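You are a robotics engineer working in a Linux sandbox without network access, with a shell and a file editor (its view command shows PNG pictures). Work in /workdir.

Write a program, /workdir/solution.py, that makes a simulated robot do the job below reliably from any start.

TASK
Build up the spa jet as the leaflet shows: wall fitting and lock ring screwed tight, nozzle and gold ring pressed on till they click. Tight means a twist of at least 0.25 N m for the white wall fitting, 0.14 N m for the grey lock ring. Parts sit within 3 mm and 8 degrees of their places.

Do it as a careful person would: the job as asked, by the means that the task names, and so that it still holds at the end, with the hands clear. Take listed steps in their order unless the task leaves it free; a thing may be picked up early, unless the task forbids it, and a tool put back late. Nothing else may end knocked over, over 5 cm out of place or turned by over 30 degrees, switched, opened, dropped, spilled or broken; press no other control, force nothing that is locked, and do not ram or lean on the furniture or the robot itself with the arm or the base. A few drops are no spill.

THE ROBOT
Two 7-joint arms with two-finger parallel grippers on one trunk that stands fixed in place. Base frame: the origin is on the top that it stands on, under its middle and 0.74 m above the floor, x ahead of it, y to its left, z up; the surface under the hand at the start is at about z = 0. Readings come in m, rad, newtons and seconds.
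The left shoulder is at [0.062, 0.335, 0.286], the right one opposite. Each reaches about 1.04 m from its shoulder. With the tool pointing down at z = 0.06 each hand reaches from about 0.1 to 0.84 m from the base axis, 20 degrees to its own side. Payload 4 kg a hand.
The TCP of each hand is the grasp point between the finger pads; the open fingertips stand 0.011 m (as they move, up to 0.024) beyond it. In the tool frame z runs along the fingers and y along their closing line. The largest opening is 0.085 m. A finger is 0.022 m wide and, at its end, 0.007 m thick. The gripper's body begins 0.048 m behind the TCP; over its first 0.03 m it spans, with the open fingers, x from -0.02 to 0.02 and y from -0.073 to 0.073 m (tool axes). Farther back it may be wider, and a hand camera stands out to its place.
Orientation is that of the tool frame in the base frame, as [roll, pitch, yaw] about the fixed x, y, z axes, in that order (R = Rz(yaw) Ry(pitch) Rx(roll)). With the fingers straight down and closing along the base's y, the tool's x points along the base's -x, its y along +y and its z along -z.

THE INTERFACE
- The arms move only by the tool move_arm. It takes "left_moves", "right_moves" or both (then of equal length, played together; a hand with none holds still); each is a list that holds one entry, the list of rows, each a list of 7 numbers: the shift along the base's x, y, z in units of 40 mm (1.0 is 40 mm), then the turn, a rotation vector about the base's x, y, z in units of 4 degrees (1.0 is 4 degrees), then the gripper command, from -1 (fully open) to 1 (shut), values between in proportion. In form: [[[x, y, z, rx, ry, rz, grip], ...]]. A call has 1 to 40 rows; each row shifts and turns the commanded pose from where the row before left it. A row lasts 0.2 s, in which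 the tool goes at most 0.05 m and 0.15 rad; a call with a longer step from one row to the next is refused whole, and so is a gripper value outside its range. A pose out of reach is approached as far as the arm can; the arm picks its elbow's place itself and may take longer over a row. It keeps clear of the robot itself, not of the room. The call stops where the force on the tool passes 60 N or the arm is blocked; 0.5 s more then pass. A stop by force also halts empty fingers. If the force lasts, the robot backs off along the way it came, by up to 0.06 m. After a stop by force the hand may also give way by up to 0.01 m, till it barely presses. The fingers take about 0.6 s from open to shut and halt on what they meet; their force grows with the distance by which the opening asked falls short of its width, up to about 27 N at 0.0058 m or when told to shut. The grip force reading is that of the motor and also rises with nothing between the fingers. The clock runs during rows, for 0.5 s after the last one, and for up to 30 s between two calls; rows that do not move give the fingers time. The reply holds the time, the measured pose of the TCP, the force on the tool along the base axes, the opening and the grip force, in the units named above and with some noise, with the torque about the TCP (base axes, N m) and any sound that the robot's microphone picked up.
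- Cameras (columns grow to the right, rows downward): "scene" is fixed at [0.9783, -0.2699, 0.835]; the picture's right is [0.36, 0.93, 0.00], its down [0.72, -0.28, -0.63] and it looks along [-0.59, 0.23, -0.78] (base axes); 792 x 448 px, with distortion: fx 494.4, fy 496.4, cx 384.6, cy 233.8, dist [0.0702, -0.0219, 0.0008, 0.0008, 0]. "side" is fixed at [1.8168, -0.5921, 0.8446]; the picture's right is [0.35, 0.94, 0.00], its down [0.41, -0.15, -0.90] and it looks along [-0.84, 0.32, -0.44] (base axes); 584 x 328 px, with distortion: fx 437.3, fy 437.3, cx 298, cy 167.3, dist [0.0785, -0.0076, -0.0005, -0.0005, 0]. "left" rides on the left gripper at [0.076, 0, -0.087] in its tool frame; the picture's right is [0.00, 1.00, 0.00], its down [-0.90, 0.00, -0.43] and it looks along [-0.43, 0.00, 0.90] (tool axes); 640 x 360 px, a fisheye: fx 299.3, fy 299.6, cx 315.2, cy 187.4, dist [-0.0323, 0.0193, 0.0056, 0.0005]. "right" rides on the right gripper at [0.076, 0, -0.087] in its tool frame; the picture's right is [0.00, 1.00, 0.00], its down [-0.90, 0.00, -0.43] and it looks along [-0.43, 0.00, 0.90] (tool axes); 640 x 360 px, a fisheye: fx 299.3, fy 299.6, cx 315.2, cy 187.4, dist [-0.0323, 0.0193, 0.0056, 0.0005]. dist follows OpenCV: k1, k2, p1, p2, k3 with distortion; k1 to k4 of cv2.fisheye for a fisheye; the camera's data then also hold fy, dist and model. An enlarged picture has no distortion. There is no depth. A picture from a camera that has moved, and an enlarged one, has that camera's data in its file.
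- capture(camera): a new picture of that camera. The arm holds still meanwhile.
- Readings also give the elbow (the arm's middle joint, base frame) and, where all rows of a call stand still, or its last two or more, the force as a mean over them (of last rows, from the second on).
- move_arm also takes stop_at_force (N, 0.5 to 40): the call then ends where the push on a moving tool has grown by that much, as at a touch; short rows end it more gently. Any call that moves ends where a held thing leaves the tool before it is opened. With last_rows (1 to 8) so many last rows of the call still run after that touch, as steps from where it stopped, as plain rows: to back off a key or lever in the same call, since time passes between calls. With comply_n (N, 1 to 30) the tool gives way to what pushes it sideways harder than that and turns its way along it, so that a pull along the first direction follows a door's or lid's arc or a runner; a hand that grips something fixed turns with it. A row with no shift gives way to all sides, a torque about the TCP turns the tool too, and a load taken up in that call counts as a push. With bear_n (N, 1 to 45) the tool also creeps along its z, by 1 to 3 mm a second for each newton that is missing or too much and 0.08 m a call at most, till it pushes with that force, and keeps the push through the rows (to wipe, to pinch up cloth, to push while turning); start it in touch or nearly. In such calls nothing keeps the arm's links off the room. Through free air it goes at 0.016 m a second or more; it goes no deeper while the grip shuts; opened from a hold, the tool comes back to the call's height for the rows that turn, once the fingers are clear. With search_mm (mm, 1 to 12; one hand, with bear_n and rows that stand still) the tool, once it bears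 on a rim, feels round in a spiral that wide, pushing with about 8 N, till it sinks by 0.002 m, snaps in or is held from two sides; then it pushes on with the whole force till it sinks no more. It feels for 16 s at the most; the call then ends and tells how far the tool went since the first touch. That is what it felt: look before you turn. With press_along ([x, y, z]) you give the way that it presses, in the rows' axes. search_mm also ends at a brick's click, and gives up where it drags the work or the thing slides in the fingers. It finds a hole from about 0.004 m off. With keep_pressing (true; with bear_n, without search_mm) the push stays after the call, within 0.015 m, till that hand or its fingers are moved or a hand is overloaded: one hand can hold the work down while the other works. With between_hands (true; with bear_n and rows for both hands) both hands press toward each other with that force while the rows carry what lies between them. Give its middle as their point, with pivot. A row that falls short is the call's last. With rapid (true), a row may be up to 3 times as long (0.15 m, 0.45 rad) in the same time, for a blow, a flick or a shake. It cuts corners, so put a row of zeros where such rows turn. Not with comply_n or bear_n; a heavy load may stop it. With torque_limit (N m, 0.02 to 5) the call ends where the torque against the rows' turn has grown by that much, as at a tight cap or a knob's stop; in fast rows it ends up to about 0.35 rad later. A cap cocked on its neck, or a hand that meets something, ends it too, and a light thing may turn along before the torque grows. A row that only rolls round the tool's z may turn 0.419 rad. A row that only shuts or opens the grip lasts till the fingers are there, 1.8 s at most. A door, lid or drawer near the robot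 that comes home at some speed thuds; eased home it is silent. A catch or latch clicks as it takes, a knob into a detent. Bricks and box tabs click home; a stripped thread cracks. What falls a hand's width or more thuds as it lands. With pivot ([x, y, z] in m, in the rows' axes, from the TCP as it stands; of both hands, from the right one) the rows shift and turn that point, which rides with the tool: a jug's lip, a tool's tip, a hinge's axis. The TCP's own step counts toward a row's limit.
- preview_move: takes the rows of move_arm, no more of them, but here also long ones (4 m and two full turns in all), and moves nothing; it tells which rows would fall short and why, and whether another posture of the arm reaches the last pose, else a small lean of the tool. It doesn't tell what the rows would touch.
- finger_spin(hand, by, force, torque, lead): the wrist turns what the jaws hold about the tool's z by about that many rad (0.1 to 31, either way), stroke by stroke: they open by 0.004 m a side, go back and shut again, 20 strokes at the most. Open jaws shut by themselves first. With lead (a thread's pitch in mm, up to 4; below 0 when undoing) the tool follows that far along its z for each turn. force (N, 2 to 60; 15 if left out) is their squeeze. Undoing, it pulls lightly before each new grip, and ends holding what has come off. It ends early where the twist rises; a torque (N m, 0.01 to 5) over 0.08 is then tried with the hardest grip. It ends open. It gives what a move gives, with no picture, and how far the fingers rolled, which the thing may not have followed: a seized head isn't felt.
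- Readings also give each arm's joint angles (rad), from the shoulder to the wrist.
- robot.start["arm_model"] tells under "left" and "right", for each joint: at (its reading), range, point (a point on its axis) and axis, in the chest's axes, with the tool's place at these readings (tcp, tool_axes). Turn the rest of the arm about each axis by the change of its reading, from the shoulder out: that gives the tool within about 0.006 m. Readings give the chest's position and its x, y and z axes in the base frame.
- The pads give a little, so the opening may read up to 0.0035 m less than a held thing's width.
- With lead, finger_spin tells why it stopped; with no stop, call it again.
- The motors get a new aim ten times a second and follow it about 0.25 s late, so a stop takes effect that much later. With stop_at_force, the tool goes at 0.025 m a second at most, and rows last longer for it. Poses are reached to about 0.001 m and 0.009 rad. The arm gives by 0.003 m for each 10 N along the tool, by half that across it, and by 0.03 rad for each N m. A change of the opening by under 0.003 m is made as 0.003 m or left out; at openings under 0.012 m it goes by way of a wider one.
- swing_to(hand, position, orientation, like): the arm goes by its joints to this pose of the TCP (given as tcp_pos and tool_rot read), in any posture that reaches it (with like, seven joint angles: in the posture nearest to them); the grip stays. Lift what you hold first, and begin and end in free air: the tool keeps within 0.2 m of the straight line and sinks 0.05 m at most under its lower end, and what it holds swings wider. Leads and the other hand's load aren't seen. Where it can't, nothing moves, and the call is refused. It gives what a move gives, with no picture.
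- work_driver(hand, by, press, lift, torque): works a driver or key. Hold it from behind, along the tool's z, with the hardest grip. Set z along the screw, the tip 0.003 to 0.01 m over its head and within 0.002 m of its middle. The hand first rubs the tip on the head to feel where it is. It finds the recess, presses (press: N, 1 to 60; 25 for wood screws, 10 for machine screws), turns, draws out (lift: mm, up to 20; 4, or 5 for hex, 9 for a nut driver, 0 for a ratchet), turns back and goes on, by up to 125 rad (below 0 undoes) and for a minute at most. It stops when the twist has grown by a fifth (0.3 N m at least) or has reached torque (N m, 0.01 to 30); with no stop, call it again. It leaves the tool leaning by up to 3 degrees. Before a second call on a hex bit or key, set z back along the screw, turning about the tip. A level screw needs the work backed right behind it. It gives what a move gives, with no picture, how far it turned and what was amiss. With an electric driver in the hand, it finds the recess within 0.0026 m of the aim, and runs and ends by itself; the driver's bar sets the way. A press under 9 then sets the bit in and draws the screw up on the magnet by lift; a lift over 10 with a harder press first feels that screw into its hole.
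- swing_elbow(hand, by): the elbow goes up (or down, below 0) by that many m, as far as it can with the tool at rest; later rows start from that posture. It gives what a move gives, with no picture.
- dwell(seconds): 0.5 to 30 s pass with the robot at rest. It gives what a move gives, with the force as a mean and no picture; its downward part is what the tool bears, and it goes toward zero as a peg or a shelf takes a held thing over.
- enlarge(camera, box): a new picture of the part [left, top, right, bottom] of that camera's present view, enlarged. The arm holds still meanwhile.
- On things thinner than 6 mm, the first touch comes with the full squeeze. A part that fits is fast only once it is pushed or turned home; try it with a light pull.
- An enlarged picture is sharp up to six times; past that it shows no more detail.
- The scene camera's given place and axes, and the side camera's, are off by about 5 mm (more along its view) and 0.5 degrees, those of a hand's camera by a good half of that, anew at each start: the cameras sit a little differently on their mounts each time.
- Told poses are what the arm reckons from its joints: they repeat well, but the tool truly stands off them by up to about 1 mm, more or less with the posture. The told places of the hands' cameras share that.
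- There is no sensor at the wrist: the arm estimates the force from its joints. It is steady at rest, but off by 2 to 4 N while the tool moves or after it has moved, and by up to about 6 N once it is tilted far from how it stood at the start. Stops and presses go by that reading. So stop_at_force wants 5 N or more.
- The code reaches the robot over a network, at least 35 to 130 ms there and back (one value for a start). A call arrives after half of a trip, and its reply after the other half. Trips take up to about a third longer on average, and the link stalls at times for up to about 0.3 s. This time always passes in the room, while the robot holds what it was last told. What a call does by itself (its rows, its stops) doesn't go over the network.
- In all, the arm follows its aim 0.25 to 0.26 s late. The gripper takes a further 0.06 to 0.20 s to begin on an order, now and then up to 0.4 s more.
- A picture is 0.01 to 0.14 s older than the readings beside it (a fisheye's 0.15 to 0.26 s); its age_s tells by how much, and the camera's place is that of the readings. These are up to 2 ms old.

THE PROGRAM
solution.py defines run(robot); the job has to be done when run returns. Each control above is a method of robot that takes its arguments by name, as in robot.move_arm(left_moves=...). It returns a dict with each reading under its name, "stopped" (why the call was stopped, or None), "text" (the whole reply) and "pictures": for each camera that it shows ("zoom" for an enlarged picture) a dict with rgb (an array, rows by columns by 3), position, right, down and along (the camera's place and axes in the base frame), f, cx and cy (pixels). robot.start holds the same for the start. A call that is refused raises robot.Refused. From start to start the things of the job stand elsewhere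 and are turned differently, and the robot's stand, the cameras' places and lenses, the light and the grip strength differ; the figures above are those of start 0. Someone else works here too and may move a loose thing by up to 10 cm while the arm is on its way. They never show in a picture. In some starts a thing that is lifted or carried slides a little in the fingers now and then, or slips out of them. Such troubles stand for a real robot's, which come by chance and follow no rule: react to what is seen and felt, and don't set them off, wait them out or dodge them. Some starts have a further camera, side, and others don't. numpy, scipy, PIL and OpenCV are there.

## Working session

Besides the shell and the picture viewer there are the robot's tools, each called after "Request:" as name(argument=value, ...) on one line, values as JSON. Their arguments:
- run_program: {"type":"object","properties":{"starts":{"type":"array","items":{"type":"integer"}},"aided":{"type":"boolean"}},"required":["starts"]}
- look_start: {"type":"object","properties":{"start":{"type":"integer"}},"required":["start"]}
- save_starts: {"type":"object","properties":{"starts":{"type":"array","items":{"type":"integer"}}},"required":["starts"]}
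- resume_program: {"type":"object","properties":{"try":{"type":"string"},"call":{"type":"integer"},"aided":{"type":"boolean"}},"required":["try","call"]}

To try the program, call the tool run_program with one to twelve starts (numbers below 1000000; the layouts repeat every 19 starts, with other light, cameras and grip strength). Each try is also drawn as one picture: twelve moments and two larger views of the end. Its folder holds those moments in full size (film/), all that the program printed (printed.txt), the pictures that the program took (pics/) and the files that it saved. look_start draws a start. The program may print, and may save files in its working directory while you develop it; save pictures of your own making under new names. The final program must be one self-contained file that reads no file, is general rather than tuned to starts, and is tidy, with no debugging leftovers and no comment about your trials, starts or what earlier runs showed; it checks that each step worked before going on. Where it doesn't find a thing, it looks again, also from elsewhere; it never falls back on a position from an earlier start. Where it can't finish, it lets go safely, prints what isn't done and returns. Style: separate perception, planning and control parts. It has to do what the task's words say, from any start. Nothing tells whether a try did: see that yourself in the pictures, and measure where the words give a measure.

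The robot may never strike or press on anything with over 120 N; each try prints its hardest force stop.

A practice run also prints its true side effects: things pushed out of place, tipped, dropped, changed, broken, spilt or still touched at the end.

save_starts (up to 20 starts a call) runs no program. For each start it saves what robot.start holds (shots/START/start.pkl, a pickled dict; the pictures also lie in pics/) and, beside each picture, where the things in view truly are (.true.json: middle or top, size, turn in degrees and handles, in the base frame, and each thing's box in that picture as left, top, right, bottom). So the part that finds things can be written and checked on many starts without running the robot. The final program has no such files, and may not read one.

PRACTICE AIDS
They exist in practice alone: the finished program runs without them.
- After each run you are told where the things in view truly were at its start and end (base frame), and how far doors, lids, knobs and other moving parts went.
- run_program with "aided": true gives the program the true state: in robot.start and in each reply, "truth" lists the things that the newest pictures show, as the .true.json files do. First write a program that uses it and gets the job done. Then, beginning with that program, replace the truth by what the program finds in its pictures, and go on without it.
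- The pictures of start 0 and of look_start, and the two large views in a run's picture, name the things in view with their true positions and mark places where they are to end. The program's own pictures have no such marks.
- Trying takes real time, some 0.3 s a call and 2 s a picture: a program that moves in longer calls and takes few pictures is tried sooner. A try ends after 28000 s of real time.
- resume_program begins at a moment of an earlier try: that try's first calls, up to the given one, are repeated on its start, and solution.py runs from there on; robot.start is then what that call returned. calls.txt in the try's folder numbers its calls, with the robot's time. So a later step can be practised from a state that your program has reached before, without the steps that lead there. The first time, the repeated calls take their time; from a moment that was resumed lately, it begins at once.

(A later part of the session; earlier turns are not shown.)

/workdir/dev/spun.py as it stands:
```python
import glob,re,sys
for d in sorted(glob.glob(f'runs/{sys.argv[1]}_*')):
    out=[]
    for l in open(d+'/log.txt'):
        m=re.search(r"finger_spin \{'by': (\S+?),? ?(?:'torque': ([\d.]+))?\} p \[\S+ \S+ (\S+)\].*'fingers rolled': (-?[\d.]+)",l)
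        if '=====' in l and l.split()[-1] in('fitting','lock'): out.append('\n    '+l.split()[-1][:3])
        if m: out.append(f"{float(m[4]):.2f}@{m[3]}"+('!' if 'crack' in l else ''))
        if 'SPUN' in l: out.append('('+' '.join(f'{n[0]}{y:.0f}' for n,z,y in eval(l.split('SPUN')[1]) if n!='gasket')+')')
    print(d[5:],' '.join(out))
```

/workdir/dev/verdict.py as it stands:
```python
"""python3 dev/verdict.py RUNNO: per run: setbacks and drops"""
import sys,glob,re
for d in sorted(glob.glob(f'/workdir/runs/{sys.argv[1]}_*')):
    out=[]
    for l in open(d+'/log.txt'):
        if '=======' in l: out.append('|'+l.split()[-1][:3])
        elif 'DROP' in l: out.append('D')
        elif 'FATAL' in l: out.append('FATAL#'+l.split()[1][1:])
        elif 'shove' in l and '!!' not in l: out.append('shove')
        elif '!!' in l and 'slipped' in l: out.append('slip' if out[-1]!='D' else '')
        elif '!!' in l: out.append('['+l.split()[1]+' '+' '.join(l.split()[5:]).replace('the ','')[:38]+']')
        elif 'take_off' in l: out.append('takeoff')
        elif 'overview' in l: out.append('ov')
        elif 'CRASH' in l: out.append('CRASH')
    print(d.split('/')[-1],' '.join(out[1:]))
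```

Request:
run_program(starts=[531,532,533,534,535,536,537,538,539,540,541,542], aided=true)

```text
start 531: the program ran to its end; ended at 843 s after 420 calls; force stops 0; side effects: none; picture: runs/066_start531/film.png
truly, at the start (base frame, m): black gasket middle [0.204, 0.366, 0.011], turned -108.0 degrees; red ball seat middle [0.042, -0.148, 0.009], turned -141.0 degrees; silver eyeball middle [0.316, 0.318, 0.021], turned 78.0 degrees; blue nozzle middle [0.314, -0.051, 0.009], turned -31.0 degrees; white wall fitting middle [0.059, 0.121, 0.018], turned 58.0 degrees; grey lock ring middle [0.287, -0.118, 0.015], turned 102.0 degrees; gold face ring middle [0.204, -0.363, 0.009], turned 169.0 degrees; spa jet leaflet middle [0.514, -0.044, 0.133], turned -100.0 degrees; jet parts block middle [0.234, 0.24, 0.008], turned -90.0 degrees; gasket rest middle [0.204, 0.366, 0.004], turned -108.0 degrees
truly, at the end (base frame, m): black gasket middle [0.234, 0.05, 0.086], turned -109.0 degrees; red ball seat middle [0.234, 0.05, 0.104], turned -143.0 degrees; silver eyeball middle [0.233, 0.05, 0.122], turned 77.0 degrees; blue nozzle middle [0.234, 0.05, 0.072], turned 36.0 degrees; white wall fitting middle [0.234, 0.05, 0.091], turned 47.0 degrees; grey lock ring middle [0.234, 0.05, 0.112], turned 104.0 degrees; gold face ring middle [0.234, 0.05, 0.124], turned -176.0 degrees
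The spa jet is built up.

start 532: the program ran to its end; ended at 713 s after 361 calls; force stops 0; side effects: none; picture: runs/066_start532/film.png
truly, at the start (base frame, m): black gasket middle [0.157, -0.121, 0.011], turned 10.0 degrees; red ball seat middle [0.501, -0.16, 0.009], turned -139.0 degrees; silver eyeball middle [0.382, -0.119, 0.021], turned 43.0 degrees; blue nozzle middle [0.396, 0.126, 0.009], turned -115.0 degrees; white wall fitting middle [0.156, 0.074, 0.018], turned -98.0 degrees; grey lock ring middle [0.631, 0.025, 0.015], turned 102.0 degrees; gold face ring middle [0.726, -0.006, 0.009], turned 83.0 degrees; spa jet leaflet middle [0.498, 0.283, 0.133], turned 6.0 degrees; jet parts block middle [0.26, -0.016, 0.008], turned 0.0 degrees; gasket rest middle [0.157, -0.121, 0.004], turned 10.0 degrees
truly, at the end (base frame, m): black gasket middle [0.45, -0.016, 0.086], turned 8.0 degrees; red ball seat middle [0.45, -0.016, 0.104], turned -137.0 degrees; silver eyeball middle [0.45, -0.016, 0.122], turned 43.0 degrees; blue nozzle middle [0.45, -0.016, 0.072], turned 90.0 degrees; white wall fitting middle [0.45, -0.016, 0.091], turned -109.0 degrees; grey lock ring middle [0.45, -0.016, 0.112], turned 102.0 degrees; gold face ring middle [0.45, -0.016, 0.124], turned 8.0 degrees
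The spa jet is built up.

start 533: the program ran to its end; ended at 891 s after 459 calls; force stops 0; side effects: none; picture: runs/066_start533/film.png
truly, at the start (base frame, m): black gasket middle [0.144, 0.258, 0.011], turned -96.0 degrees; red ball seat middle [0.396, 0.116, 0.009], turned 67.0 degrees; silver eyeball middle [0.241, -0.136, 0.021], turned -42.0 degrees; blue nozzle middle [0.462, 0.298, 0.009], turned -80.0 degrees; white wall fitting middle [0.339, 0.299, 0.018], turned 74.0 degrees; grey lock ring middle [0.311, -0.198, 0.015], turned 19.0 degrees; gold face ring middle [0.06, -0.217, 0.009], turned 84.0 degrees; spa jet leaflet middle [0.577, 0.01, 0.133], turned -103.0 degrees; jet parts block middle [0.284, 0.19, 0.008], turned -90.0 degrees; gasket rest middle [0.144, 0.258, 0.004], turned -96.0 degrees
truly, at the end (base frame, m): black gasket middle [0.284, 0.0, 0.086], turned -53.0 degrees; red ball seat middle [0.284, -0.001, 0.104], turned 74.0 degrees; silver eyeball middle [0.284, -0.001, 0.122], turned -42.0 degrees; blue nozzle middle [0.284, 0.0, 0.073], turned 100.0 degrees; white wall fitting middle [0.284, 0.0, 0.091], turned 63.0 degrees; grey lock ring middle [0.284, 0.0, 0.112], turned 21.0 degrees; gold face ring middle [0.284, 0.0, 0.124], turned 71.0 degrees
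Setback: the seat has been moved
The spa jet is built up.

start 534: the program ran to its end; ended at 687 s after 332 calls; force stops 0; side effects: none; picture: runs/066_start534/film.png
truly, at the start (base frame, m): black gasket middle [0.174, 0.272, 0.011], turned -71.0 degrees; red ball seat middle [0.155, -0.025, 0.009], turned -178.0 degrees; silver eyeball middle [0.417, -0.054, 0.021], turned -28.0 degrees; blue nozzle middle [0.457, 0.335, 0.009], turned -151.0 degrees; white wall fitting middle [0.422, 0.098, 0.018], turned 12.0 degrees; grey lock ring middle [0.209, 0.038, 0.015], turned 86.0 degrees; gold face ring middle [0.363, -0.357, 0.009], turned 27.0 degrees; spa jet leaflet middle [0.607, 0.122, 0.133], turned -88.0 degrees; jet parts block middle [0.334, 0.24, 0.008], turned -90.0 degrees
truly, at the end (base frame, m): black gasket middle [0.334, 0.05, 0.086], turned -75.0 degrees; red ball seat middle [0.334, 0.05, 0.104], turned 175.0 degrees; silver eyeball middle [0.334, 0.05, 0.122], turned -36.0 degrees; blue nozzle middle [0.334, 0.05, 0.072], turned -3.0 degrees; white wall fitting middle [0.334, 0.05, 0.091], turned 1.0 degrees; grey lock ring middle [0.334, 0.05, 0.112], turned 78.0 degrees; gold face ring middle [0.334, 0.05, 0.124], turned 26.0 degrees
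Setback: the lock has been moved
The spa jet is built up.

start 535: the program ran to its end; ended at 789 s after 410 calls; force stops 0; side effects: none; picture: runs/066_start535/film.png
truly, at the start (base frame, m): black gasket middle [0.203, 0.225, 0.011], turned -100.0 degrees; red ball seat middle [0.211, -0.15, 0.009], turned -6.0 degrees; silver eyeball middle [0.387, -0.195, 0.021], turned 89.0 degrees; blue nozzle middle [0.228, -0.072, 0.009], turned -9.0 degrees; white wall fitting middle [0.391, 0.291, 0.018], turned -56.0 degrees; grey lock ring middle [0.422, -0.018, 0.015], turned -49.0 degrees; gold face ring middle [0.328, -0.278, 0.009], turned 98.0 degrees; jet parts block middle [0.334, 0.14, 0.008], turned -90.0 degrees; spa jet leaflet middle [0.627, -0.095, 0.133], turned -107.0 degrees; gasket rest middle [0.203, 0.225, 0.004], turned -100.0 degrees
truly, at the end (base frame, m): black gasket middle [0.334, -0.05, 0.087], turned -103.0 degrees; red ball seat middle [0.334, -0.05, 0.104], turned -25.0 degrees; silver eyeball middle [0.334, -0.05, 0.122], turned 89.0 degrees; blue nozzle middle [0.334, -0.05, 0.072], turned 145.0 degrees; white wall fitting middle [0.334, -0.05, 0.091], turned -65.0 degrees; grey lock ring middle [0.334, -0.05, 0.112], turned -46.0 degrees; gold face ring middle [0.334, -0.05, 0.124], turned 98.0 degrees
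Setback: the seat slipped out of the fingers
The spa jet is built up.

start 536: the program ran to its end; ended at 725 s after 372 calls; force stops 0; side effects: none; picture: runs/066_start536/film.png
truly, at the start (base frame, m): black gasket middle [0.26, -0.188, 0.011], turned -26.0 degrees; red ball seat middle [0.871, -0.02, 0.009], turned 150.0 degrees; silver eyeball middle [0.395, -0.14, 0.021], turned 23.0 degrees; blue nozzle middle [0.582, -0.132, 0.009], turned -120.0 degrees; white wall fitting middle [0.213, 0.089, 0.018], turned -62.0 degrees; grey lock ring middle [0.699, -0.035, 0.015], turned 65.0 degrees; gold face ring middle [0.665, -0.149, 0.009], turned -166.0 degrees; spa jet leaflet middle [0.512, 0.264, 0.133], turned 9.0 degrees; jet parts block middle [0.31, -0.016, 0.008], turned 0.0 degrees
truly, at the end (base frame, m): black gasket middle [0.5, -0.016, 0.086], turned -24.0 degrees; red ball seat middle [0.5, -0.016, 0.104], turned 42.0 degrees; silver eyeball middle [0.5, -0.015, 0.122], turned 3.0 degrees; blue nozzle middle [0.5, -0.016, 0.072], turned 99.0 degrees; white wall fitting middle [0.5, -0.016, 0.091], turned -74.0 degrees; grey lock ring middle [0.5, -0.016, 0.112], turned 63.0 degrees; gold face ring middle [0.5, -0.016, 0.124], turned -166.0 degrees
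The spa jet is built up.

start 537: the program ran to its end; ended at 891 s after 488 calls; force stops 0; side effects: none; picture: runs/066_start537/film.png
truly, at the start (base frame, m): black gasket middle [0.27, 0.037, 0.011], turned -17.0 degrees; red ball seat middle [0.657, -0.133, 0.009], turned 99.0 degrees; silver eyeball middle [0.423, -0.136, 0.021], turned -21.0 degrees; blue nozzle middle [0.529, 0.064, 0.009], turned 8.0 degrees; white wall fitting middle [0.281, 0.14, 0.018], turned 102.0 degrees; grey lock ring middle [0.787, -0.061, 0.015], turned -165.0 degrees; gold face ring middle [0.927, -0.148, 0.009], turned 70.0 degrees; jet parts block middle [0.41, -0.016, 0.008], turned 0.0 degrees; gasket rest middle [0.27, 0.037, 0.004], turned -17.0 degrees; spa jet leaflet middle [0.73, 0.218, 0.133], turned -8.0 degrees
truly, at the end (base frame, m): black gasket middle [0.6, -0.017, 0.087], turned -19.0 degrees; red ball seat middle [0.6, -0.016, 0.104], turned 101.0 degrees; silver eyeball middle [0.6, -0.016, 0.122], turned -20.0 degrees; blue nozzle middle [0.6, -0.016, 0.073], turned -175.0 degrees; white wall fitting middle [0.6, -0.016, 0.091], turned 91.0 degrees; grey lock ring middle [0.6, -0.016, 0.112], turned -134.0 degrees; gold face ring middle [0.6, -0.016, 0.124], turned 45.0 degrees
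Setback: the nozzle has not clicked
Setback: the gold slipped out of the fingers
The spa jet is built up.

start 538: the program ran to its end; ended at 862 s after 460 calls; force stops 0; side effects: none; picture: runs/066_start538/film.png
truly, at the start (base frame, m): black gasket middle [0.293, 0.298, 0.011], turned -114.0 degrees; red ball seat middle [0.376, -0.085, 0.009], turned -76.0 degrees; silver eyeball middle [0.154, 0.29, 0.021], turned 2.0 degrees; blue nozzle middle [0.383, -0.015, 0.009], turned -141.0 degrees; white wall fitting middle [0.394, 0.097, 0.018], turned 153.0 degrees; grey lock ring middle [0.166, -0.004, 0.015], turned 144.0 degrees; gold face ring middle [0.252, -0.339, 0.009], turned 2.0 degrees; gasket rest middle [0.293, 0.298, 0.004], turned -114.0 degrees; spa jet leaflet middle [0.585, 0.031, 0.133], turned -79.0 degrees; jet parts block middle [0.284, 0.19, 0.008], turned -90.0 degrees
truly, at the end (base frame, m): black gasket middle [0.284, -0.001, 0.086], turned -116.0 degrees; red ball seat middle [0.284, 0.0, 0.104], turned -76.0 degrees; silver eyeball middle [0.284, 0.0, 0.122], turned -74.0 degrees; blue nozzle middle [0.284, 0.0, 0.072], turned 46.0 degrees; white wall fitting middle [0.284, 0.0, 0.091], turned 151.0 degrees; grey lock ring middle [0.284, 0.0, 0.112], turned 145.0 degrees; gold face ring middle [0.284, 0.0, 0.124], turned 2.0 degrees
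Setback: the fitting slipped out of the fingers
Setback: the eyeball slipped out of the fingers
The spa jet is built up.

start 539: the program ran to its end; ended at 693 s after 340 calls; force stops 0; side effects: none; picture: runs/066_start539/film.png
truly, at the start (base frame, m): black gasket middle [0.188, 0.25, 0.011], turned -96.0 degrees; red ball seat middle [0.417, -0.184, 0.009], turned -149.0 degrees; silver eyeball middle [0.232, 0.022, 0.021], turned -128.0 degrees; blue nozzle middle [0.409, 0.209, 0.009], turned -102.0 degrees; white wall fitting middle [0.589, 0.252, 0.018], turned 167.0 degrees; grey lock ring middle [0.452, 0.019, 0.015], turned 127.0 degrees; gold face ring middle [0.187, -0.216, 0.009], turned 126.0 degrees; spa jet leaflet middle [0.628, -0.106, 0.133], turned -92.0 degrees; jet parts block middle [0.334, 0.14, 0.008], turned -90.0 degrees; gasket rest middle [0.188, 0.25, 0.004], turned -96.0 degrees
truly, at the end (base frame, m): black gasket middle [0.335, -0.05, 0.086], turned -97.0 degrees; red ball seat middle [0.334, -0.051, 0.104], turned -148.0 degrees; silver eyeball middle [0.334, -0.051, 0.122], turned -128.0 degrees; blue nozzle middle [0.334, -0.051, 0.072], turned 71.0 degrees; white wall fitting middle [0.334, -0.05, 0.091], turned 111.0 degrees; grey lock ring middle [0.334, -0.05, 0.112], turned 129.0 degrees; gold face ring middle [0.334, -0.05, 0.124], turned 125.0 degrees
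The spa jet is built up.

start 540: the program ran to its end; ended at 697 s after 343 calls; force stops 0; side effects: none; picture: runs/066_start540/film.png
truly, at the start (base frame, m): black gasket middle [0.219, 0.198, 0.011], turned -117.0 degrees; red ball seat middle [0.418, -0.084, 0.009], turned -172.0 degrees; silver eyeball middle [0.386, 0.051, 0.021], turned 7.0 degrees; blue nozzle middle [0.377, -0.216, 0.009], turned -151.0 degrees; white wall fitting middle [0.438, 0.227, 0.018], turned -151.0 degrees; grey lock ring middle [0.347, -0.322, 0.015], turned 88.0 degrees; gold face ring middle [0.211, -0.257, 0.009], turned 93.0 degrees; spa jet leaflet middle [0.582, -0.115, 0.133], turned -82.0 degrees; jet parts block middle [0.284, 0.09, 0.008], turned -90.0 degrees; gasket rest middle [0.219, 0.198, 0.004], turned -117.0 degrees
truly, at the end (base frame, m): black gasket middle [0.284, -0.1, 0.086], turned -119.0 degrees; red ball seat middle [0.284, -0.099, 0.104], turned -172.0 degrees; silver eyeball middle [0.284, -0.099, 0.122], turned 7.0 degrees; blue nozzle middle [0.284, -0.1, 0.073], turned -167.0 degrees; white wall fitting middle [0.284, -0.1, 0.091], turned -162.0 degrees; grey lock ring middle [0.284, -0.1, 0.112], turned 89.0 degrees; gold face ring middle [0.284, -0.1, 0.124], turned 93.0 degrees
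The spa jet is built up.

start 541: the program ran to its end; ended at 825 s after 423 calls; force stops 0; side effects: none; picture: runs/066_start541/film.png
truly, at the start (base frame, m): black gasket middle [0.157, -0.123, 0.011], turned 23.0 degrees; red ball seat middle [0.825, -0.123, 0.009], turned 10.0 degrees; silver eyeball middle [0.229, -0.12, 0.012], turned -109.0 degrees; blue nozzle middle [0.332, -0.017, 0.009], turned 160.0 degrees; white wall fitting middle [0.326, -0.161, 0.018], turned -47.0 degrees; grey lock ring middle [0.522, -0.189, 0.015], turned -79.0 degrees; gold face ring middle [0.681, -0.073, 0.009], turned 143.0 degrees; spa jet leaflet middle [0.414, 0.239, 0.133], turned 5.0 degrees; jet parts block middle [0.26, -0.016, 0.008], turned 0.0 degrees; gasket rest middle [0.157, -0.123, 0.004], turned 23.0 degrees
truly, at the end (base frame, m): black gasket middle [0.45, -0.016, 0.087], turned 101.0 degrees; red ball seat middle [0.45, -0.016, 0.104], turned -50.0 degrees; silver eyeball middle [0.45, -0.016, 0.122], turned -156.0 degrees; blue nozzle middle [0.45, -0.016, 0.073], turned -67.0 degrees; white wall fitting middle [0.45, -0.016, 0.091], turned -58.0 degrees; grey lock ring middle [0.45, -0.016, 0.112], turned -77.0 degrees; gold face ring middle [0.45, -0.016, 0.124], turned 142.0 degrees
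Setback: the nozzle has been moved
The spa jet is built up.

start 542: the program ran to its end; ended at 797 s after 411 calls; force stops 0; side effects: none; picture: runs/066_start542/film.png
truly, at the start (base frame, m): black gasket middle [0.268, 0.174, 0.011], turned -82.0 degrees; red ball seat middle [0.31, -0.324, 0.009], turned 36.0 degrees; silver eyeball middle [0.227, 0.173, 0.021], turned 76.0 degrees; blue nozzle middle [0.188, 0.118, 0.009], turned 29.0 degrees; white wall fitting middle [0.37, 0.148, 0.018], turned -58.0 degrees; grey lock ring middle [0.453, -0.218, 0.015], turned 8.0 degrees; gold face ring middle [0.211, -0.108, 0.009], turned -108.0 degrees; spa jet leaflet middle [0.633, -0.098, 0.133], turned -97.0 degrees; gasket rest middle [0.268, 0.174, 0.004], turned -82.0 degrees; jet parts block middle [0.334, 0.04, 0.008], turned -90.0 degrees
truly, at the end (base frame, m): black gasket middle [0.334, -0.151, 0.086], turned -90.0 degrees; red ball seat middle [0.334, -0.15, 0.104], turned 36.0 degrees; silver eyeball middle [0.334, -0.149, 0.122], turned 60.0 degrees; white wall fitting middle [0.334, -0.15, 0.091], turned -70.0 degrees; grey lock ring middle [0.334, -0.15, 0.112], turned 9.0 degrees; gold face ring middle [0.334, -0.15, 0.124], turned -132.0 degrees
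Setback: the nozzle has been moved
Setback: the gold slipped out of the fingers
The spa jet is built up.
```

```bash
cd /workdir && python3 dev/verdict.py 066; python3 dev/spun.py 066; grep "leant on" runs/066*/log.txt
```

```text
066_start531 |noz |gas |fit |sea |eye |loc |gol
066_start532 |noz |gas |fit |sea |eye |loc |gol
066_start533 |noz [#49 left arm can't get out of way] [#49 left arm can't get out of way] [#49 left arm can't get out of way] ov ov |gas |fit |sea [#263 seat has been moved] |sea |eye |loc |gol
066_start534 |noz |gas |fit |sea |eye |loc [#239 lock has been moved] |loc |gol
066_start535 |noz |gas |fit |sea slip |sea ov |eye |loc |gol
066_start536 |noz |gas |fit |sea |eye |loc |gol
066_start537 |noz [#137 nozzle has not clicked] |noz |gas |fit |sea |eye |loc |gol slip |gol
066_start538 |noz |gas |fit slip |fit |sea |eye slip |eye |loc |gol
066_start539 |noz |gas |fit |sea |eye |loc |gol
066_start540 |noz |gas |fit |sea |eye |loc |gol
066_start541 |noz [#61 nozzle has been moved] |noz |gas |fit |sea |eye |loc |gol
066_start542 |noz [#60 nozzle has been moved] |noz |gas |fit |sea |eye |loc |gol slip |gol
066_start531 
    fit 6.81@116.1 6.81@113.1 5.39@109.3 (f48) 0.00@111.4 (f48) 
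    loc 6.81@130.9 6.81@126.9 5.04@124.7 (f47 l102) 0.02@126.4 (f47 l104)
066_start532 
    fit 6.81@114.7 6.81@112.1 5.27@109.0 (f-108) 0.00@110.9 (f-109) 
    loc 6.81@130.7 6.81@126.2 5.04@125.5 (f-109 l102) 0.02@127.0 (f-109 l102)
066_start533 
    fit 6.81@115.5 6.81@111.2 5.41@108.8 (f63) 0.00@110.7 (f63) 
    loc 6.81@129.9 6.81@127.2 4.89@124.2 (f63 l18) 0.04@126.2 (f63 l21)
066_start534 
    fit 6.81@114.8 6.81@111.3 5.27@108.6 (f5) 0.02@111.4 (f8) 
    loc 
    loc 6.81@129.7 6.81@127.1 4.75@124.8 (f1 l78) 0.04@127.3 (f1 l78)
066_start535 
    fit 6.81@114.2 6.81@112.3 5.27@109.6 (f-65) 0.02@110.6 (f-65) 
    loc 6.81@131.1 6.81@126.3 5.11@123.8 (f-65 l-45) 0.04@127.0 (f-65 l-46)
066_start536 
    fit 6.81@115.0 6.81@111.8 5.36@110.2 (f-68) 0.02@117.0 (f-71) 
    loc 6.81@129.8 6.81@126.8 4.90@123.9 (f-72 l65) 0.04@126.0 (f-74 l63)
066_start537 
    fit 6.81@114.9 6.81@111.9 5.32@109.8 (f92) 0.00@111.9 (f91) 
    loc 6.81@130.0 6.81@127.1 5.08@123.7 (f91 l-135) 0.04@126.9 (f91 l-134)
066_start538 
    fit 
    fit 6.81@113.7 6.81@111.1 5.43@108.9 (f152) 0.02@110.2 (f152) 
    loc 6.81@129.7 6.81@127.6 4.99@125.3 (f151 l145) 0.00@126.5 (f151 l145)
066_start539 
    fit 6.81@114.9 6.81@112.0 5.58@109.3 (f112) 0.02@111.5 (f112) 
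    loc 6.81@130.2 6.81@126.8 5.27@126.0 (f111 l128) 0.04@127.3 (f111 l129)
066_start540 
    fit 6.81@116.5 6.81@111.9 5.46@110.4 (f-158) 0.02@112.3 (f-161) 
    loc 6.81@130.7 6.81@127.5 5.27@125.1 (f-161 l89) 0.02@127.6 (f-162 l89)
066_start541 
    fit 6.81@115.0 6.81@112.3 4.90@108.8 (f-58) 0.02@110.9 (f-58) 
    loc 6.81@130.5 6.81@127.2 4.99@125.1 (f-58 l-76) 0.04@127.0 (f-58 l-77)
066_start542 
    fit 6.81@115.5 6.81@111.5 5.53@110.0 (f-63) 0.02@110.3 (f-68) 
    loc 6.81@129.7 6.81@126.0 5.22@123.8 (f-70 l10) 0.04@125.6 (f-70 l9)
```

```bash
cd /workdir && grep -n -i -E "=====|!!|click|snap|push|bear" runs/066_start537/log.txt | head -60 | cut -c1-260
```

```text
5:  75.5 #45 add =========== nozzle
45: 218.1 #137   !! press Trouble the nozzle has not clicked
46: 221.9 #140 add =========== nozzle
50: 280.9 #180      move_arm {'stop_at_force': 24} p [599.1 -14.5 102.7] F [-7.5, -5.1, 21.7] w 0.0117  {'heard': 'snap'}
52: 287.9 #186 add =========== gasket
67: 330.4 #219 add =========== fitting
87: 490.1 #258 add =========== seat
100: 527.4 #287 add =========== eyeball
113: 565.5 #316 add =========== lock
141: 758.4 #390 add =========== gold
149: 780.1 #407   !! check_hold Trouble the gold slipped out of the fingers
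150: 780.1 #407 add =========== gold
171: 873.3 #479      move_arm {'stop_at_force': 32} p [599.3 -14.1 155.8] F [0.0, 0.0, 2.8] w 0.0333 touch {'heard': 'snap'}
```

```bash
cd /workdir && sed -n 1,56p runs/066_start537/log.txt | cut -c1-260; sed -n 115,140p runs/066_start537/calls.txt | cut -c1-300
```

```text
  26.7 #17   overview 4
  26.7 #17   survey body[ 0.599 -0.013  0.005] seat[657.1 -129.9] nozzle[527.5 63.3] gold[933.5 -143.0] gasket[269.5 40.3] fitting[283.6 146.9] lock[793.8 -58.2] eyeball[421.0 -132.5]
  47.6 #29   calibrate right [-3.3 -0.2 2.7 0.7 -3.5 -1.0] [599.0 -14.8 0.0]
  75.5 #45   calibrate left [1.0 -1.2 -1.9 0.7 0.8 0.1] [599.1 -16.2 0.0]
  75.5 #45 add =========== nozzle
  79.2 #46   hover left [527.5 63.3] 0.075 yaw-90 lean0
  79.2 #48    measure g9/8 nozzle foot[511.0 61.7 8.8] tilt91.9 err[-1.1 -0.4 -0.7] ttilt90 q0.89
  86.1 #52    measure g10/9 nozzle foot[510.8 61.0 8.9] tilt92.1 err[-1.3 -0.8 -0.7] ttilt90 q0.78
  89.4 #55    measure g11/10 nozzle foot[510.6 61.3 8.4] tilt91.2 err[-1.5 -0.4 -0.9] ttilt90 q0.86
  91.6 #58    measure g12/11 nozzle foot[510.4 61.3 8.6] tilt92.1 err[-0.7 -0.6 -1.0] ttilt90 q0.85
  93.4 #59   pick left yaw187 lean-15 w12.5 held[-30.5 0.1 12.6] lean_up-107.2
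  98.4 #62    choose1 g13/12 nozzle foot[250.5 -132.8 38.8] tilt89.9 err[-0.9 -0.1 -1.1] ttilt89 q0.84 moved [-0.1 0.3 -0.4]
 102.3 #64   feel_down touch=True foot[250.7 -133.9 7.7]
 110.2 #70   set_down [270.2 -122.7 62.4] yaw-150 lean-17
 114.2 #72   hover left [265.3 -125.2] 0.075 yaw-150 lean-0
 114.2 #74    measure g14/13 nozzle foot[249.4 -134.3 10.6] tilt99.2 err[-1.0 0.0 -0.1] ttilt98 q0.85
 120.3 #78    measure g15/14 nozzle foot[248.8 -134.4 10.7] tilt97.9 err[-1.6 -0.0 0.3] ttilt98 q0.85
 124.5 #82    measure g16/15 nozzle foot[251.0 -133.5 11.2] tilt97.5 err[0.6 0.9 1.0] ttilt98 q0.81
 126.7 #85    measure g17/16 nozzle foot[250.5 -133.6 11.4] tilt97.6 err[1.0 0.9 1.2] ttilt98 q0.80
 128.8 #86   pick left yaw210 lean43 w11.7 held[-15.9 -0.1 35.5] lean_up-55.2
 134.8 #90    choose1 g18/17 nozzle foot[465.1 -250.1 30.1] tilt1.1 err[-2.2 1.1 1.1] ttilt1 q0.61 moved [0.6 -0.2 0.5]
 134.8 #90    choose42 g18/18 nozzle foot[461.0 -249.5 31.1] tilt6.8 err[-4.0 1.0 2.0] ttilt1 q0.75 moved [-3.4 0.4 1.5]
 139.4 #92   feel_down touch=True foot[465.5 -250.5 1.6]
 147.0 #98   set_down [436.2 -241.7 76.2] yaw165 lean-62
 158.3 #101    drift left False room 58 [-0.04 -0.22 -0.11  1.28  0.07  0.95 -0.1 ] [519.9 300.9 719.5]
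 166.2 #104   hover right [465.4 -250.3] 0.075 yaw60 lean-0
 166.2 #106    measure g19/19 nozzle foot[471.1 -250.5 0.1] tilt0.0 err[0.1 1.5 0.1] ttilt0 q0.80
 170.6 #109    measure g20/20 nozzle foot[470.9 -250.6 0.2] tilt0.0 err[-0.1 1.4 0.2] ttilt0 q0.87
 173.7 #112    measure g21/21 nozzle foot[470.9 -250.9 -0.1] tilt0.0 err[-0.1 1.1 -0.1] ttilt0 q0.88
 176.0 #115    measure g22/22 nozzle foot[471.0 -250.6 -0.3] tilt0.9 err[-0.3 1.4 -0.3] ttilt1 q0.89
 177.6 #116   pick right yaw60 lean0 w12.0 held[-0.2 0.3 52.1] lean_up-0.5
 182.3 #119    choose1 g23/23 nozzle foot[598.6 -15.0 105.0] tilt0.7 err[-0.6 1.2 0.0] ttilt1 q0.79 moved [-0.2 -0.1 -0.2]
 182.3 #119    choose42 g23/24 nozzle foot[598.7 -14.7 104.4] tilt0.8 err[-0.4 1.5 -0.6] ttilt1 q0.82 moved [-0.1 0.1 -0.8]
 182.3 #119    choose9 g23/25 body foot[598.8 -14.4 0.2] tilt0.0 q0.76 moved [-0.2 0.4 0.2]
 193.2 #126   feel_down touch=False foot[600.6 -12.8 58.4]
 193.2 #126   insert axis[598.8 -14.4 0.2] q[ 0.6  0.9  0.1  1.  -0.1  1.2 -2.6]
 196.6 #127      move_arm {'stop_at_force': 24} p [601.0 -11.7 110.0] F [-1.4, -1.8, 2.8] w 0.012 touch {}
 196.6 #127   feel_down touch=True foot[601.4 -10.7 57.1]
 200.3 #128      move_arm {'stop_at_force': 32} p [601.6 -11.7 110.4] F [-1.4, -1.5, 3.6] w 0.0117 touch {}
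 200.3 #128   feel_down touch=True foot[601.8 -10.2 57.5]
 213.1 #136      move_arm {'stop_at_force': 32} p [603.2 -13.7 119.5] F [-1.3, -0.7, 3.2] w 0.0 touch {}
 213.1 #136   feel_down touch=True tips95.3
 218.1 #137      move_arm {'stop_at_force': 40} p [611.8 -13.5 120.0] F [-0.5, 1.4, 6.1] w 0.0 touch {}
 218.1 #137   feel_down touch=True tips95.8
 218.1 #137   !! press Trouble the nozzle has not clicked
 221.9 #140 add =========== nozzle
 225.5 #143    choose7 g24/26 nozzle foot[599.0 -13.8 56.1] tilt2.3 err[-1.3 -0.4 -8.9] ttilt6 q0.59 moved [0.2 0.6 0.8]
 225.5 #143    measure g24/27 nozzle foot[598.5 -14.9 66.0] tilt4.3 err[-1.7 0.4 1.0] ttilt6 q0.88
 225.5 #143   look_on_body right nozzle foot[598.5 -14.9 66.0] tilt4.3 err[-1.7 0.4 1.0] ttilt6
 280.9 #180      move_arm {'stop_at_force': 24} p [599.1 -14.5 102.7] F [-7.5, -5.1, 21.7] w 0.0117  {'heard': 'snap'}
 280.9 #180   feel_down touch=False tips78.3
 287.9 #186 add =========== gasket
 293.9 #189   hover right [269.5 40.3] 0.075 yaw-60 lean0
 293.9 #191    measure g25/28 gasket foot[268.9 37.7 7.8] tilt0.0 err[-1.1 0.7 -0.7] ttilt0 q0.91
 293.9 #191    measure g25/29 gasket foot[269.6 35.6 0.4] tilt0.0 err[-0.4 -1.4 -8.1] ttilt0 q0.55
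 299.5 #194    measure g26/30 gasket foot[268.5 37.8 7.6] tilt0.0 err[-1.5 0.8 -0.9] ttilt0 q0.94
115 176.1 s enlarge
116 177.6 s move_arm
117 181.1 s move_arm
118 182.3 s move_arm
119 182.4 s enlarge
120 184.6 s move_arm
121 186.2 s move_arm
122 187.3 s move_arm
123 188.4 s move_arm
124 189.4 s move_arm
125 190.4 s move_arm
126 193.2 s move_arm
127 196.6 s move_arm
128 200.3 s move_arm
129 202.1 s move_arm
130 203.5 s move_arm
131 204.6 s move_arm
132 205.5 s move_arm
133 206.9 s move_arm
134 207.9 s move_arm
135 209.0 s move_arm
136 213.1 s move_arm
137 218.1 s move_arm
138 219.5 s move_arm
139 220.7 s move_arm
140 221.9 s move_arm
```

```bash
cd /workdir && sed -n 1,40p runs/066_start533/log.txt | cut -c1-260; cat src/e_control.py
```

```text
  26.0 #16   overview 4
  26.0 #16   survey body[ 2.850e-01 -2.000e-03  4.683e+00] seat[398.4 117.3] nozzle[461.2 302.0] gold[55.9 -219.1] gasket[144.4 260.4] fitting[342.8 301.5] lock[311.0 -201.5] eyeball[240.1 -137.4]
  47.6 #29   calibrate right [0.8 -0.3 -0.8 0.9 -0.8 -0.6] [283.4 0.1 0.0]
  55.0 #32 unwind right [ 1.8 -0.4  0.8  1.7  1.7  1.5 -1.4]
  63.2 #36   unwind right True [-0.1 -0.2 -0.4  1.6  1.1  0.8 -1.2]
  81.3 #46    drift left False room 317 [-1.36 -1.11 -1.37  1.85 -1.07  1.61  0.13] [282.8 -0.5 167.8]
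  84.4 #49   calibrate left [-1.3 -2.6 10.4 -1.2 -1.3 -0.3] [284.2 -0.3 0.0]
  84.4 #49 add =========== nozzle
  84.4 #49 unwind left [-1.4 -1.1 -1.4  1.9 -1.1  1.5  0.5]
  84.4 #49   unwind left False [-1.4 -1.1 -1.4  1.9 -1.1  1.5  0.5]
  84.4 #49   !! park OutOfReach the left arm can't get out of the way
  84.4 #49 unwind left [-1.4 -1.1 -1.4  1.9 -1.1  1.5  0.5]
  84.4 #49   unwind left False [-1.4 -1.1 -1.4  1.9 -1.1  1.5  0.5]
  84.4 #49   !! park OutOfReach the left arm can't get out of the way
  84.4 #49 unwind left [-1.4 -1.1 -1.4  1.9 -1.1  1.5  0.5]
  84.4 #49   unwind left False [-1.4 -1.1 -1.4  1.9 -1.1  1.5  0.5]
  84.4 #49   !! park OutOfReach the left arm can't get out of the way
  84.4 #50   overview 1
 152.2 #79    drift left False room 195 [-0.44  0.41 -0.89  1.35 -0.04  1.55  1.64] [439.4 177.7 372.4]
 157.9 #85   overview 5
 166.2 #87   hover left [462.2 299.9] 0.075 yaw30 lean-0
 166.2 #89    measure g8/7 nozzle foot[459.3 315.6 8.8] tilt92.6 err[0.5 0.9 -1.0] ttilt90 q0.89
 174.7 #94    measure g9/8 nozzle foot[459.0 315.6 8.4] tilt89.9 err[-0.0 0.9 -0.6] ttilt90 q0.86
 180.9 #100    measure g10/9 nozzle foot[459.2 314.7 8.4] tilt89.9 err[0.2 -0.0 -0.6] ttilt90 q0.89
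 183.1 #103    measure g11/10 nozzle foot[458.6 315.0 8.9] tilt90.3 err[-0.2 -0.7 -0.2] ttilt91 q0.93
 184.9 #104   pick left yaw101 lean39 w12.4 held[-17.5 -0.0 37.2] lean_up-51.1
 190.4 #108    choose1 g12/11 nozzle foot[489.9 340.1 30.4] tilt0.4 err[-0.1 -0.0 0.4] ttilt0 q0.92 moved [-0.1 -0.7 0.7]
 194.4 #110   feel_down touch=True foot[490.1 339.3 1.1]
 202.3 #116   set_down [483.0 366.8 84.3] yaw105 lean-51
 208.1 #119   hover left [490.0 339.2] 0.075 yaw120 lean0
 208.1 #121    measure g13/12 nozzle foot[489.7 338.9 0.1] tilt0.0 err[-0.3 -0.1 0.1] ttilt0 q0.87
 212.2 #124    measure g14/13 nozzle foot[490.2 338.6 0.2] tilt0.0 err[0.2 -0.4 0.2] ttilt0 q0.89
 215.0 #127    measure g15/14 nozzle foot[490.2 339.0 0.4] tilt0.0 err[0.2 0.0 0.4] ttilt0 q0.90
 217.2 #130    measure g16/15 nozzle foot[490.0 339.1 0.1] tilt0.7 err[0.2 0.2 0.1] ttilt1 q0.89
 219.0 #131   pick left yaw120 lean0 w11.5 held[-0.6 0.4 51.4] lean_up0.1
 224.4 #134    choose1 g17/16 nozzle foot[284.6 -0.1 105.6] tilt1.0 err[-0.1 0.0 -0.4] ttilt1 q0.85 moved [0.0 -0.2 -0.1]
 224.4 #134    choose9 g17/17 body foot[284.0 -0.3 -0.2] tilt0.0 q0.79 moved [-0.2 -0.1 -0.2]
 234.2 #141   feel_down touch=True foot[284.2 -0.6 59.3]
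 234.2 #141   insert axis[284.0 -0.3 -0.2] q[ 0.6  0.5 -0.5  1.9  0.3  0.8 -0.3]
 237.6 #142      move_arm {'stop_at_force': 24} p [285.4 -1.6 103.5] F [2.1, 0.7, 0.8] w 0.0115 touch {'heard': 'snap'}


# ======================================================================================
# Control
# ======================================================================================

JAW_STEP = 0.0032
PARKING = ((0.42, 0.3, 0.78, 65), (0.52, 0.3, 0.72, 65), (0.42, 0.36, 0.7, 50), (0.55, 0.36, 0.68, 80))


class Arm:
    """Moves one arm through tool poses, takes its camera's pictures and keeps its newest readings."""

    def __init__(self, robot, hand, readings):
        self.robot, self.hand, self.readings = robot, hand, readings
        self.grip, self.mount, self.parked = -1.0, np.zeros(6), False
        self.held = self.held_quality = self.dropped = self.body_axis = None
        self.sounds = ""

    def read(self, name):
        return np.array(self.readings[f"{self.hand}_{name}"])

    @property
    def position(self):
        return self.read("tcp_pos")

    @property
    def axes(self):
        return Rotation.from_euler("xyz", self.read("tool_rot")).as_matrix()

    @property
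    def pose(self):
        axes = self.axes
        yaw = math.atan2(-axes[0, 1], axes[1, 1])
        return np.array([*self.position, yaw, math.atan2(axes[:, 2] @ heading(yaw), -axes[2, 2])])

    @property
    def posture(self):
        return self.read("joint angles")

    @property
    def opening(self):
        return float(self.read("gripper_width"))

    @property
    def tip_height(self):
        return self.position[2] + fingertip_reach(self.opening) * self.axes[2, 2]

    def call(self, control, **arguments):
        try:
            reply = getattr(self.robot, control)(**arguments)
        except self.robot.Refused as refusal:
            raise Trouble(f"{control} was refused: {refusal}") from None
        self.readings.update({key: value for key, value in reply.items() if key.startswith(HANDS)})
        self.sounds += f" {reply.get('heard', '')}"
        return reply

    def send(self, rows, **options):
        return self.call("move_arm", **{f"{self.hand}_moves": [np.array(rows, float).tolist()]}, **options)

    def still_rows(self, count):
        return count * [[0, 0, 0, 0, 0, 0, self.grip]]

    def rows_through(self, poses, speed):
        """Rows that lead from where the tool is through the poses, turning the short way, at a speed in m/s."""
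        rows, position, axes, last = [], self.position, self.axes, self.pose
        for pose in poses:
            leg = np.append(pose[:3] - last[:3], wrap(pose[3:] - last[3:]))
            count = math.ceil(max(np.linalg.norm(leg[:3]) / (0.2 * speed), math.hypot(*leg[3:]) / 0.135))
            if np.abs(leg).max() < 1e-4 and rows:
                continue
            for share in np.linspace(0, 1, max(count, 1) + 1)[1:]:
                step = last + share * leg
                step_axes = tool_axes(*step[3:])
                rotation = Rotation.from_matrix(step_axes @ axes.T).as_rotvec()
                rows.append([*((step[:3] - position) / 0.04), *(rotation / (4 * DEG)), self.grip])
                position, axes = step[:3], step_axes
            last = pose
        return rows

    def move(self, *poses, speed=0.2, settle=1, **options):
        """Goes through the poses. Tells whether it ended on a touch that was asked for."""
        self.parked = False
        for _ in range(3):
            rows = self.rows_through(poses, speed) + self.still_rows(settle)
            for first in range(0, len(rows), 40):
                stopped = self.send(rows[first:first + 40], **options)["stopped"]
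                if stopped and "left the tool" in stopped:
                    self.send(self.still_rows(2))
                    self.check_hold()
                    break
                self.check_hold()
                if stopped and "stop_at_force" in options:
                    return True
                if stopped:
                    raise Trouble(stopped)
            poses, miss = poses[-1:], np.linalg.norm(self.position - poses[-1][:3])
            if miss < 0.004 or "stop_at_force" in options:
                return False
            if miss > 0.03:
                break
        raise Trouble(f"the {self.hand} arm fell short")

    def move_exactly(self, pose, tolerance=0.3 * MM):
        for _ in range(4):
            self.move(pose, speed=0.06)
            if np.linalg.norm((self.position - pose[:3]) * [1, 1, 0.5]) < tolerance:
                break

    def feel_down(self, distance, force=5):
        """Goes slowly down till it touches, by the distance at most. Tells whether it touched."""
        return self.move(shifted(self.pose, -distance * UP), speed=0.008, settle=0, stop_at_force=force)

    def push_down(self, force):
        """Pushes on what is just under the tool with up to a force, and takes the strain off again."""
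        depth = 0.008 + force * ARM_GIVE
        aim = self.position[2] - depth
        if not self.feel_down(depth, force):
            self.send([[0, 0, (self.position[2] - aim) / 0.04, 0, 0, 0, self.grip]])

    def spin(self, by, **options):
        """Turns what is between the jaws. Gives why it stopped early (or an empty text) and how far it rolled."""
        reply = self.call("finger_spin", hand=self.hand, by=float(by), **options)
        return reply["stopped"] or "", abs(reply.get("fingers rolled", 0.0))

    def rise_to(self, height, speed=0.08):
        """Goes straight up till the fingertips are at a height."""
        if height > self.tip_height:
            self.move(shifted(self.pose, (height - self.tip_height) * UP), speed=speed, settle=2)

    def set_opening(self, opening):
        self.grip = float(np.clip(1 - 2 * opening / FULL_OPENING, -1, 1))
        self.held = None
        self.send(self.still_rows(1))

    def ease_jaws(self, first, last):
        """Goes from one opening to another in small steps, so that the pads don't flick a light part away."""
        for opening in np.linspace(first, last, int(abs(last - first) / JAW_STEP) + 1)[1:]:
            self.set_opening(opening)

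    def release(self, opening):
        """Takes the squeeze off bit by bit, and opens the jaws."""
        if self.grip == 1 and self.opening > 0.003:
            self.ease_jaws(self.opening - 0.0076, min(opening, self.opening + 0.0054))
        self.set_opening(opening)

    def check_hold(self):
        if self.held is not None and self.opening < 0.003:
            self.dropped, self.held = self.in_base(self.held), None
            raise Trouble(f"the {self.dropped.name} slipped out of the fingers")

    def in_tool(self, thing):
        return thing.moved(self.axes.T, -self.axes.T @ self.position)

    def in_base(self, thing):
        return thing.moved(self.axes, self.position)

    @property
    def jaws(self):
        return Jaws(self.position, self.axes, self.opening)

    def enlarged(self, point, radius):
        """An enlarged picture of what lies within the radius of a point."""
        camera = dict(self.robot.start["pictures"][self.hand])
        right, down, along = (self.axes @ CAMERA_AXES).T
        camera.update(position=self.position + self.axes @ CAMERA_IN_TOOL, right=right, down=down, along=along)
        view = View(camera, self.mount)
        half = max(45.0, radius * view.pixels_per_metre(point))
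        centre = np.clip(view.project(point), 30, view.size - 30)
        box = [*np.maximum(centre - half, 0), *np.minimum(centre + half, view.size)]
        return self.call("enlarge", camera=self.hand, box=[int(edge) for edge in box])["pictures"]["zoom"]

    def gauge(self, point, radius, others=()):
        return Gauge(View(self.enlarged(point, radius), self.mount), self.jaws, others)


class Bench:
    """Both arms at the table. One works at a time, and the other waits high up on its own side."""

    def __init__(self, robot):
        readings = dict(robot.start)
        self.robot, self.scene = robot, Scene()
        self.planner = Planner(robot.start, self.scene)
        self.arms = [Arm(robot, hand, readings) for hand in HANDS]

    def other(self, arm):
        return self.arms[1 - self.arms.index(arm)]

    @property
    def calibrated(self):
        return [arm for arm in self.arms if arm.body_axis is not None]

    def balls_of(self, arm):
        return self.planner.robot_balls(arm.hand, arm.posture, arm.opening)

    def view(self, picture, arm=None):
        """A picture with its kinds of surface told apart."""
        robot = np.vstack([MAST_BALLS, *map(self.balls_of, self.arms)])
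        return View(picture, arm.mount).classify(robot, arm.jaws) if arm else View(picture).classify(robot)

    def picture(self, camera):
        return self.robot.capture(camera=camera)["pictures"][camera]

    def capture(self, arm=None):
        return self.view(self.picture(arm.hand if arm else "scene"), arm)

    def route(self, arm, goals, ignore=(), penalties=0.0, opening=None, alone=False):
        balls = hand_balls(arm.opening if opening is None else opening)
        if arm.held is not None:
            balls = np.vstack([balls, arm.held.balls])
        other = self.other(arm)
        in_the_way = self.planner.chains[other.hand].column_balls() if alone else self.balls_of(other)
        return self.planner.best_route(arm.hand, arm.posture, arm.pose, goals, balls, in_the_way, ignore, penalties)

    def follow(self, arm, route):
        """Goes along a route as far as the goal's first pose. Tells whether the arm's links have kept to the plan.

        The robot picks its elbow's place itself, so this is checked after each wide swing.
        """
        chain, poses = self.planner.chains[arm.hand], []
        for corner in range(1, 5):
            start, end = route.poses[corner - 1:corner + 1]
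            poses += [(start + end) / 2, end] if abs(end[3] - start[3]) > 3 else [end]
            if corner == 4 or np.abs(route.postures[corner] - arm.posture)[:6].max() > 0.5:
                arm.move(*poses, speed=0.2 if arm.held is None else 0.15, settle=2 if corner == 4 else 0)
                if np.abs(chain.link_balls(arm.posture) - chain.link_balls(route.postures[corner])).max() > 0.015:
                    return False
                poses = []
        return True

    def travel(self, arm, goals, opening=None, **options):
        """Takes an arm to one of the goals, planning anew where it strays. Gives its last route or None."""
        for _ in range(6):
            route = self.route(arm, goals, opening=opening, **options)
            if route is None:
                break
            if arm.held is None and opening is not None and abs(opening - arm.opening) > 0.002:
                arm.set_opening(opening)
            if self.follow(arm, route):
                return route
        return None

    def park(self, arm):
        """Takes an arm out of the way, and leaves it in a plain posture."""
        if arm.parked:
            return
        side = 1 if arm.hand == "left" else -1
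        poses = np.array([[x, side * y, z, side * yaw * DEG, (lean if yaw < 90 else -lean) * DEG]
                          for x, y, z, lean in PARKING for yaw in (0, 25, -25, 130, 155, 180, 205)])
        route = self.travel(arm, poses[:, None])
        unwound = (route is None or winding(arm.posture) > 0) and self.unwind(arm, poses)
        if route is None and not unwound:
            raise OutOfReach(f"the {arm.hand} arm can't get out of the way")
        arm.parked = True

    def swing(self, arm, posture):
        """Swings an arm to the tool pose of a posture. Tells whether the robot has taken that very posture."""
        position, axes = (value[0] for value in self.planner.chains[arm.hand].forward(posture)[:2])
        stopped = arm.call("swing_to", hand=arm.hand, position=position.tolist(), like=posture.tolist(),
                           orientation=Rotation.from_matrix(axes).as_euler("xyz").tolist())["stopped"]
        if stopped:
            raise Trouble(stopped)
        return np.abs(arm.posture - posture).max() < 0.5

    def unwind(self, arm, poses):
        """Swings an arm into a plain posture at one of the poses. Tells whether it got there.

        The steps are short, so that the robot has little reason to pick a way of its own.
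        """
        for _ in range(3):
            steps = self.planner.unwinding(arm.hand, arm.posture, poses, self.balls_of(self.other(arm)))
            if steps is None:
                break
            if all(self.swing(arm, posture) for posture in steps):
                return True
        return False

    def go(self, arms, goals, opening=None, **options):
        """Takes the best placed of the arms to one of the goals. Gives that arm, the goal's poses and its number."""
        for arm in arms:
            has_to_open = (opening or 0) > arm.opening + 0.002
            if has_to_open and self.planner.hand_room(arm.pose[None], hand_balls(opening), ())[0] < 0:
                self.park(arm)
        if len(arms) > 1:
            routes = {arm: self.route(arm, goals, opening=opening, alone=not self.other(arm).parked, **options)
                      for arm in arms}
            arms = sorted((arm for arm in arms if routes[arm]), key=lambda arm: routes[arm].cost + 0.3 * arm.parked)
        for arm in arms:
            self.park(self.other(arm))
            route = self.travel(arm, goals, opening, **options)
            if route is not None:
                return arm, route.poses[4:], route.choice
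        raise OutOfReach("there is no safe route")
```

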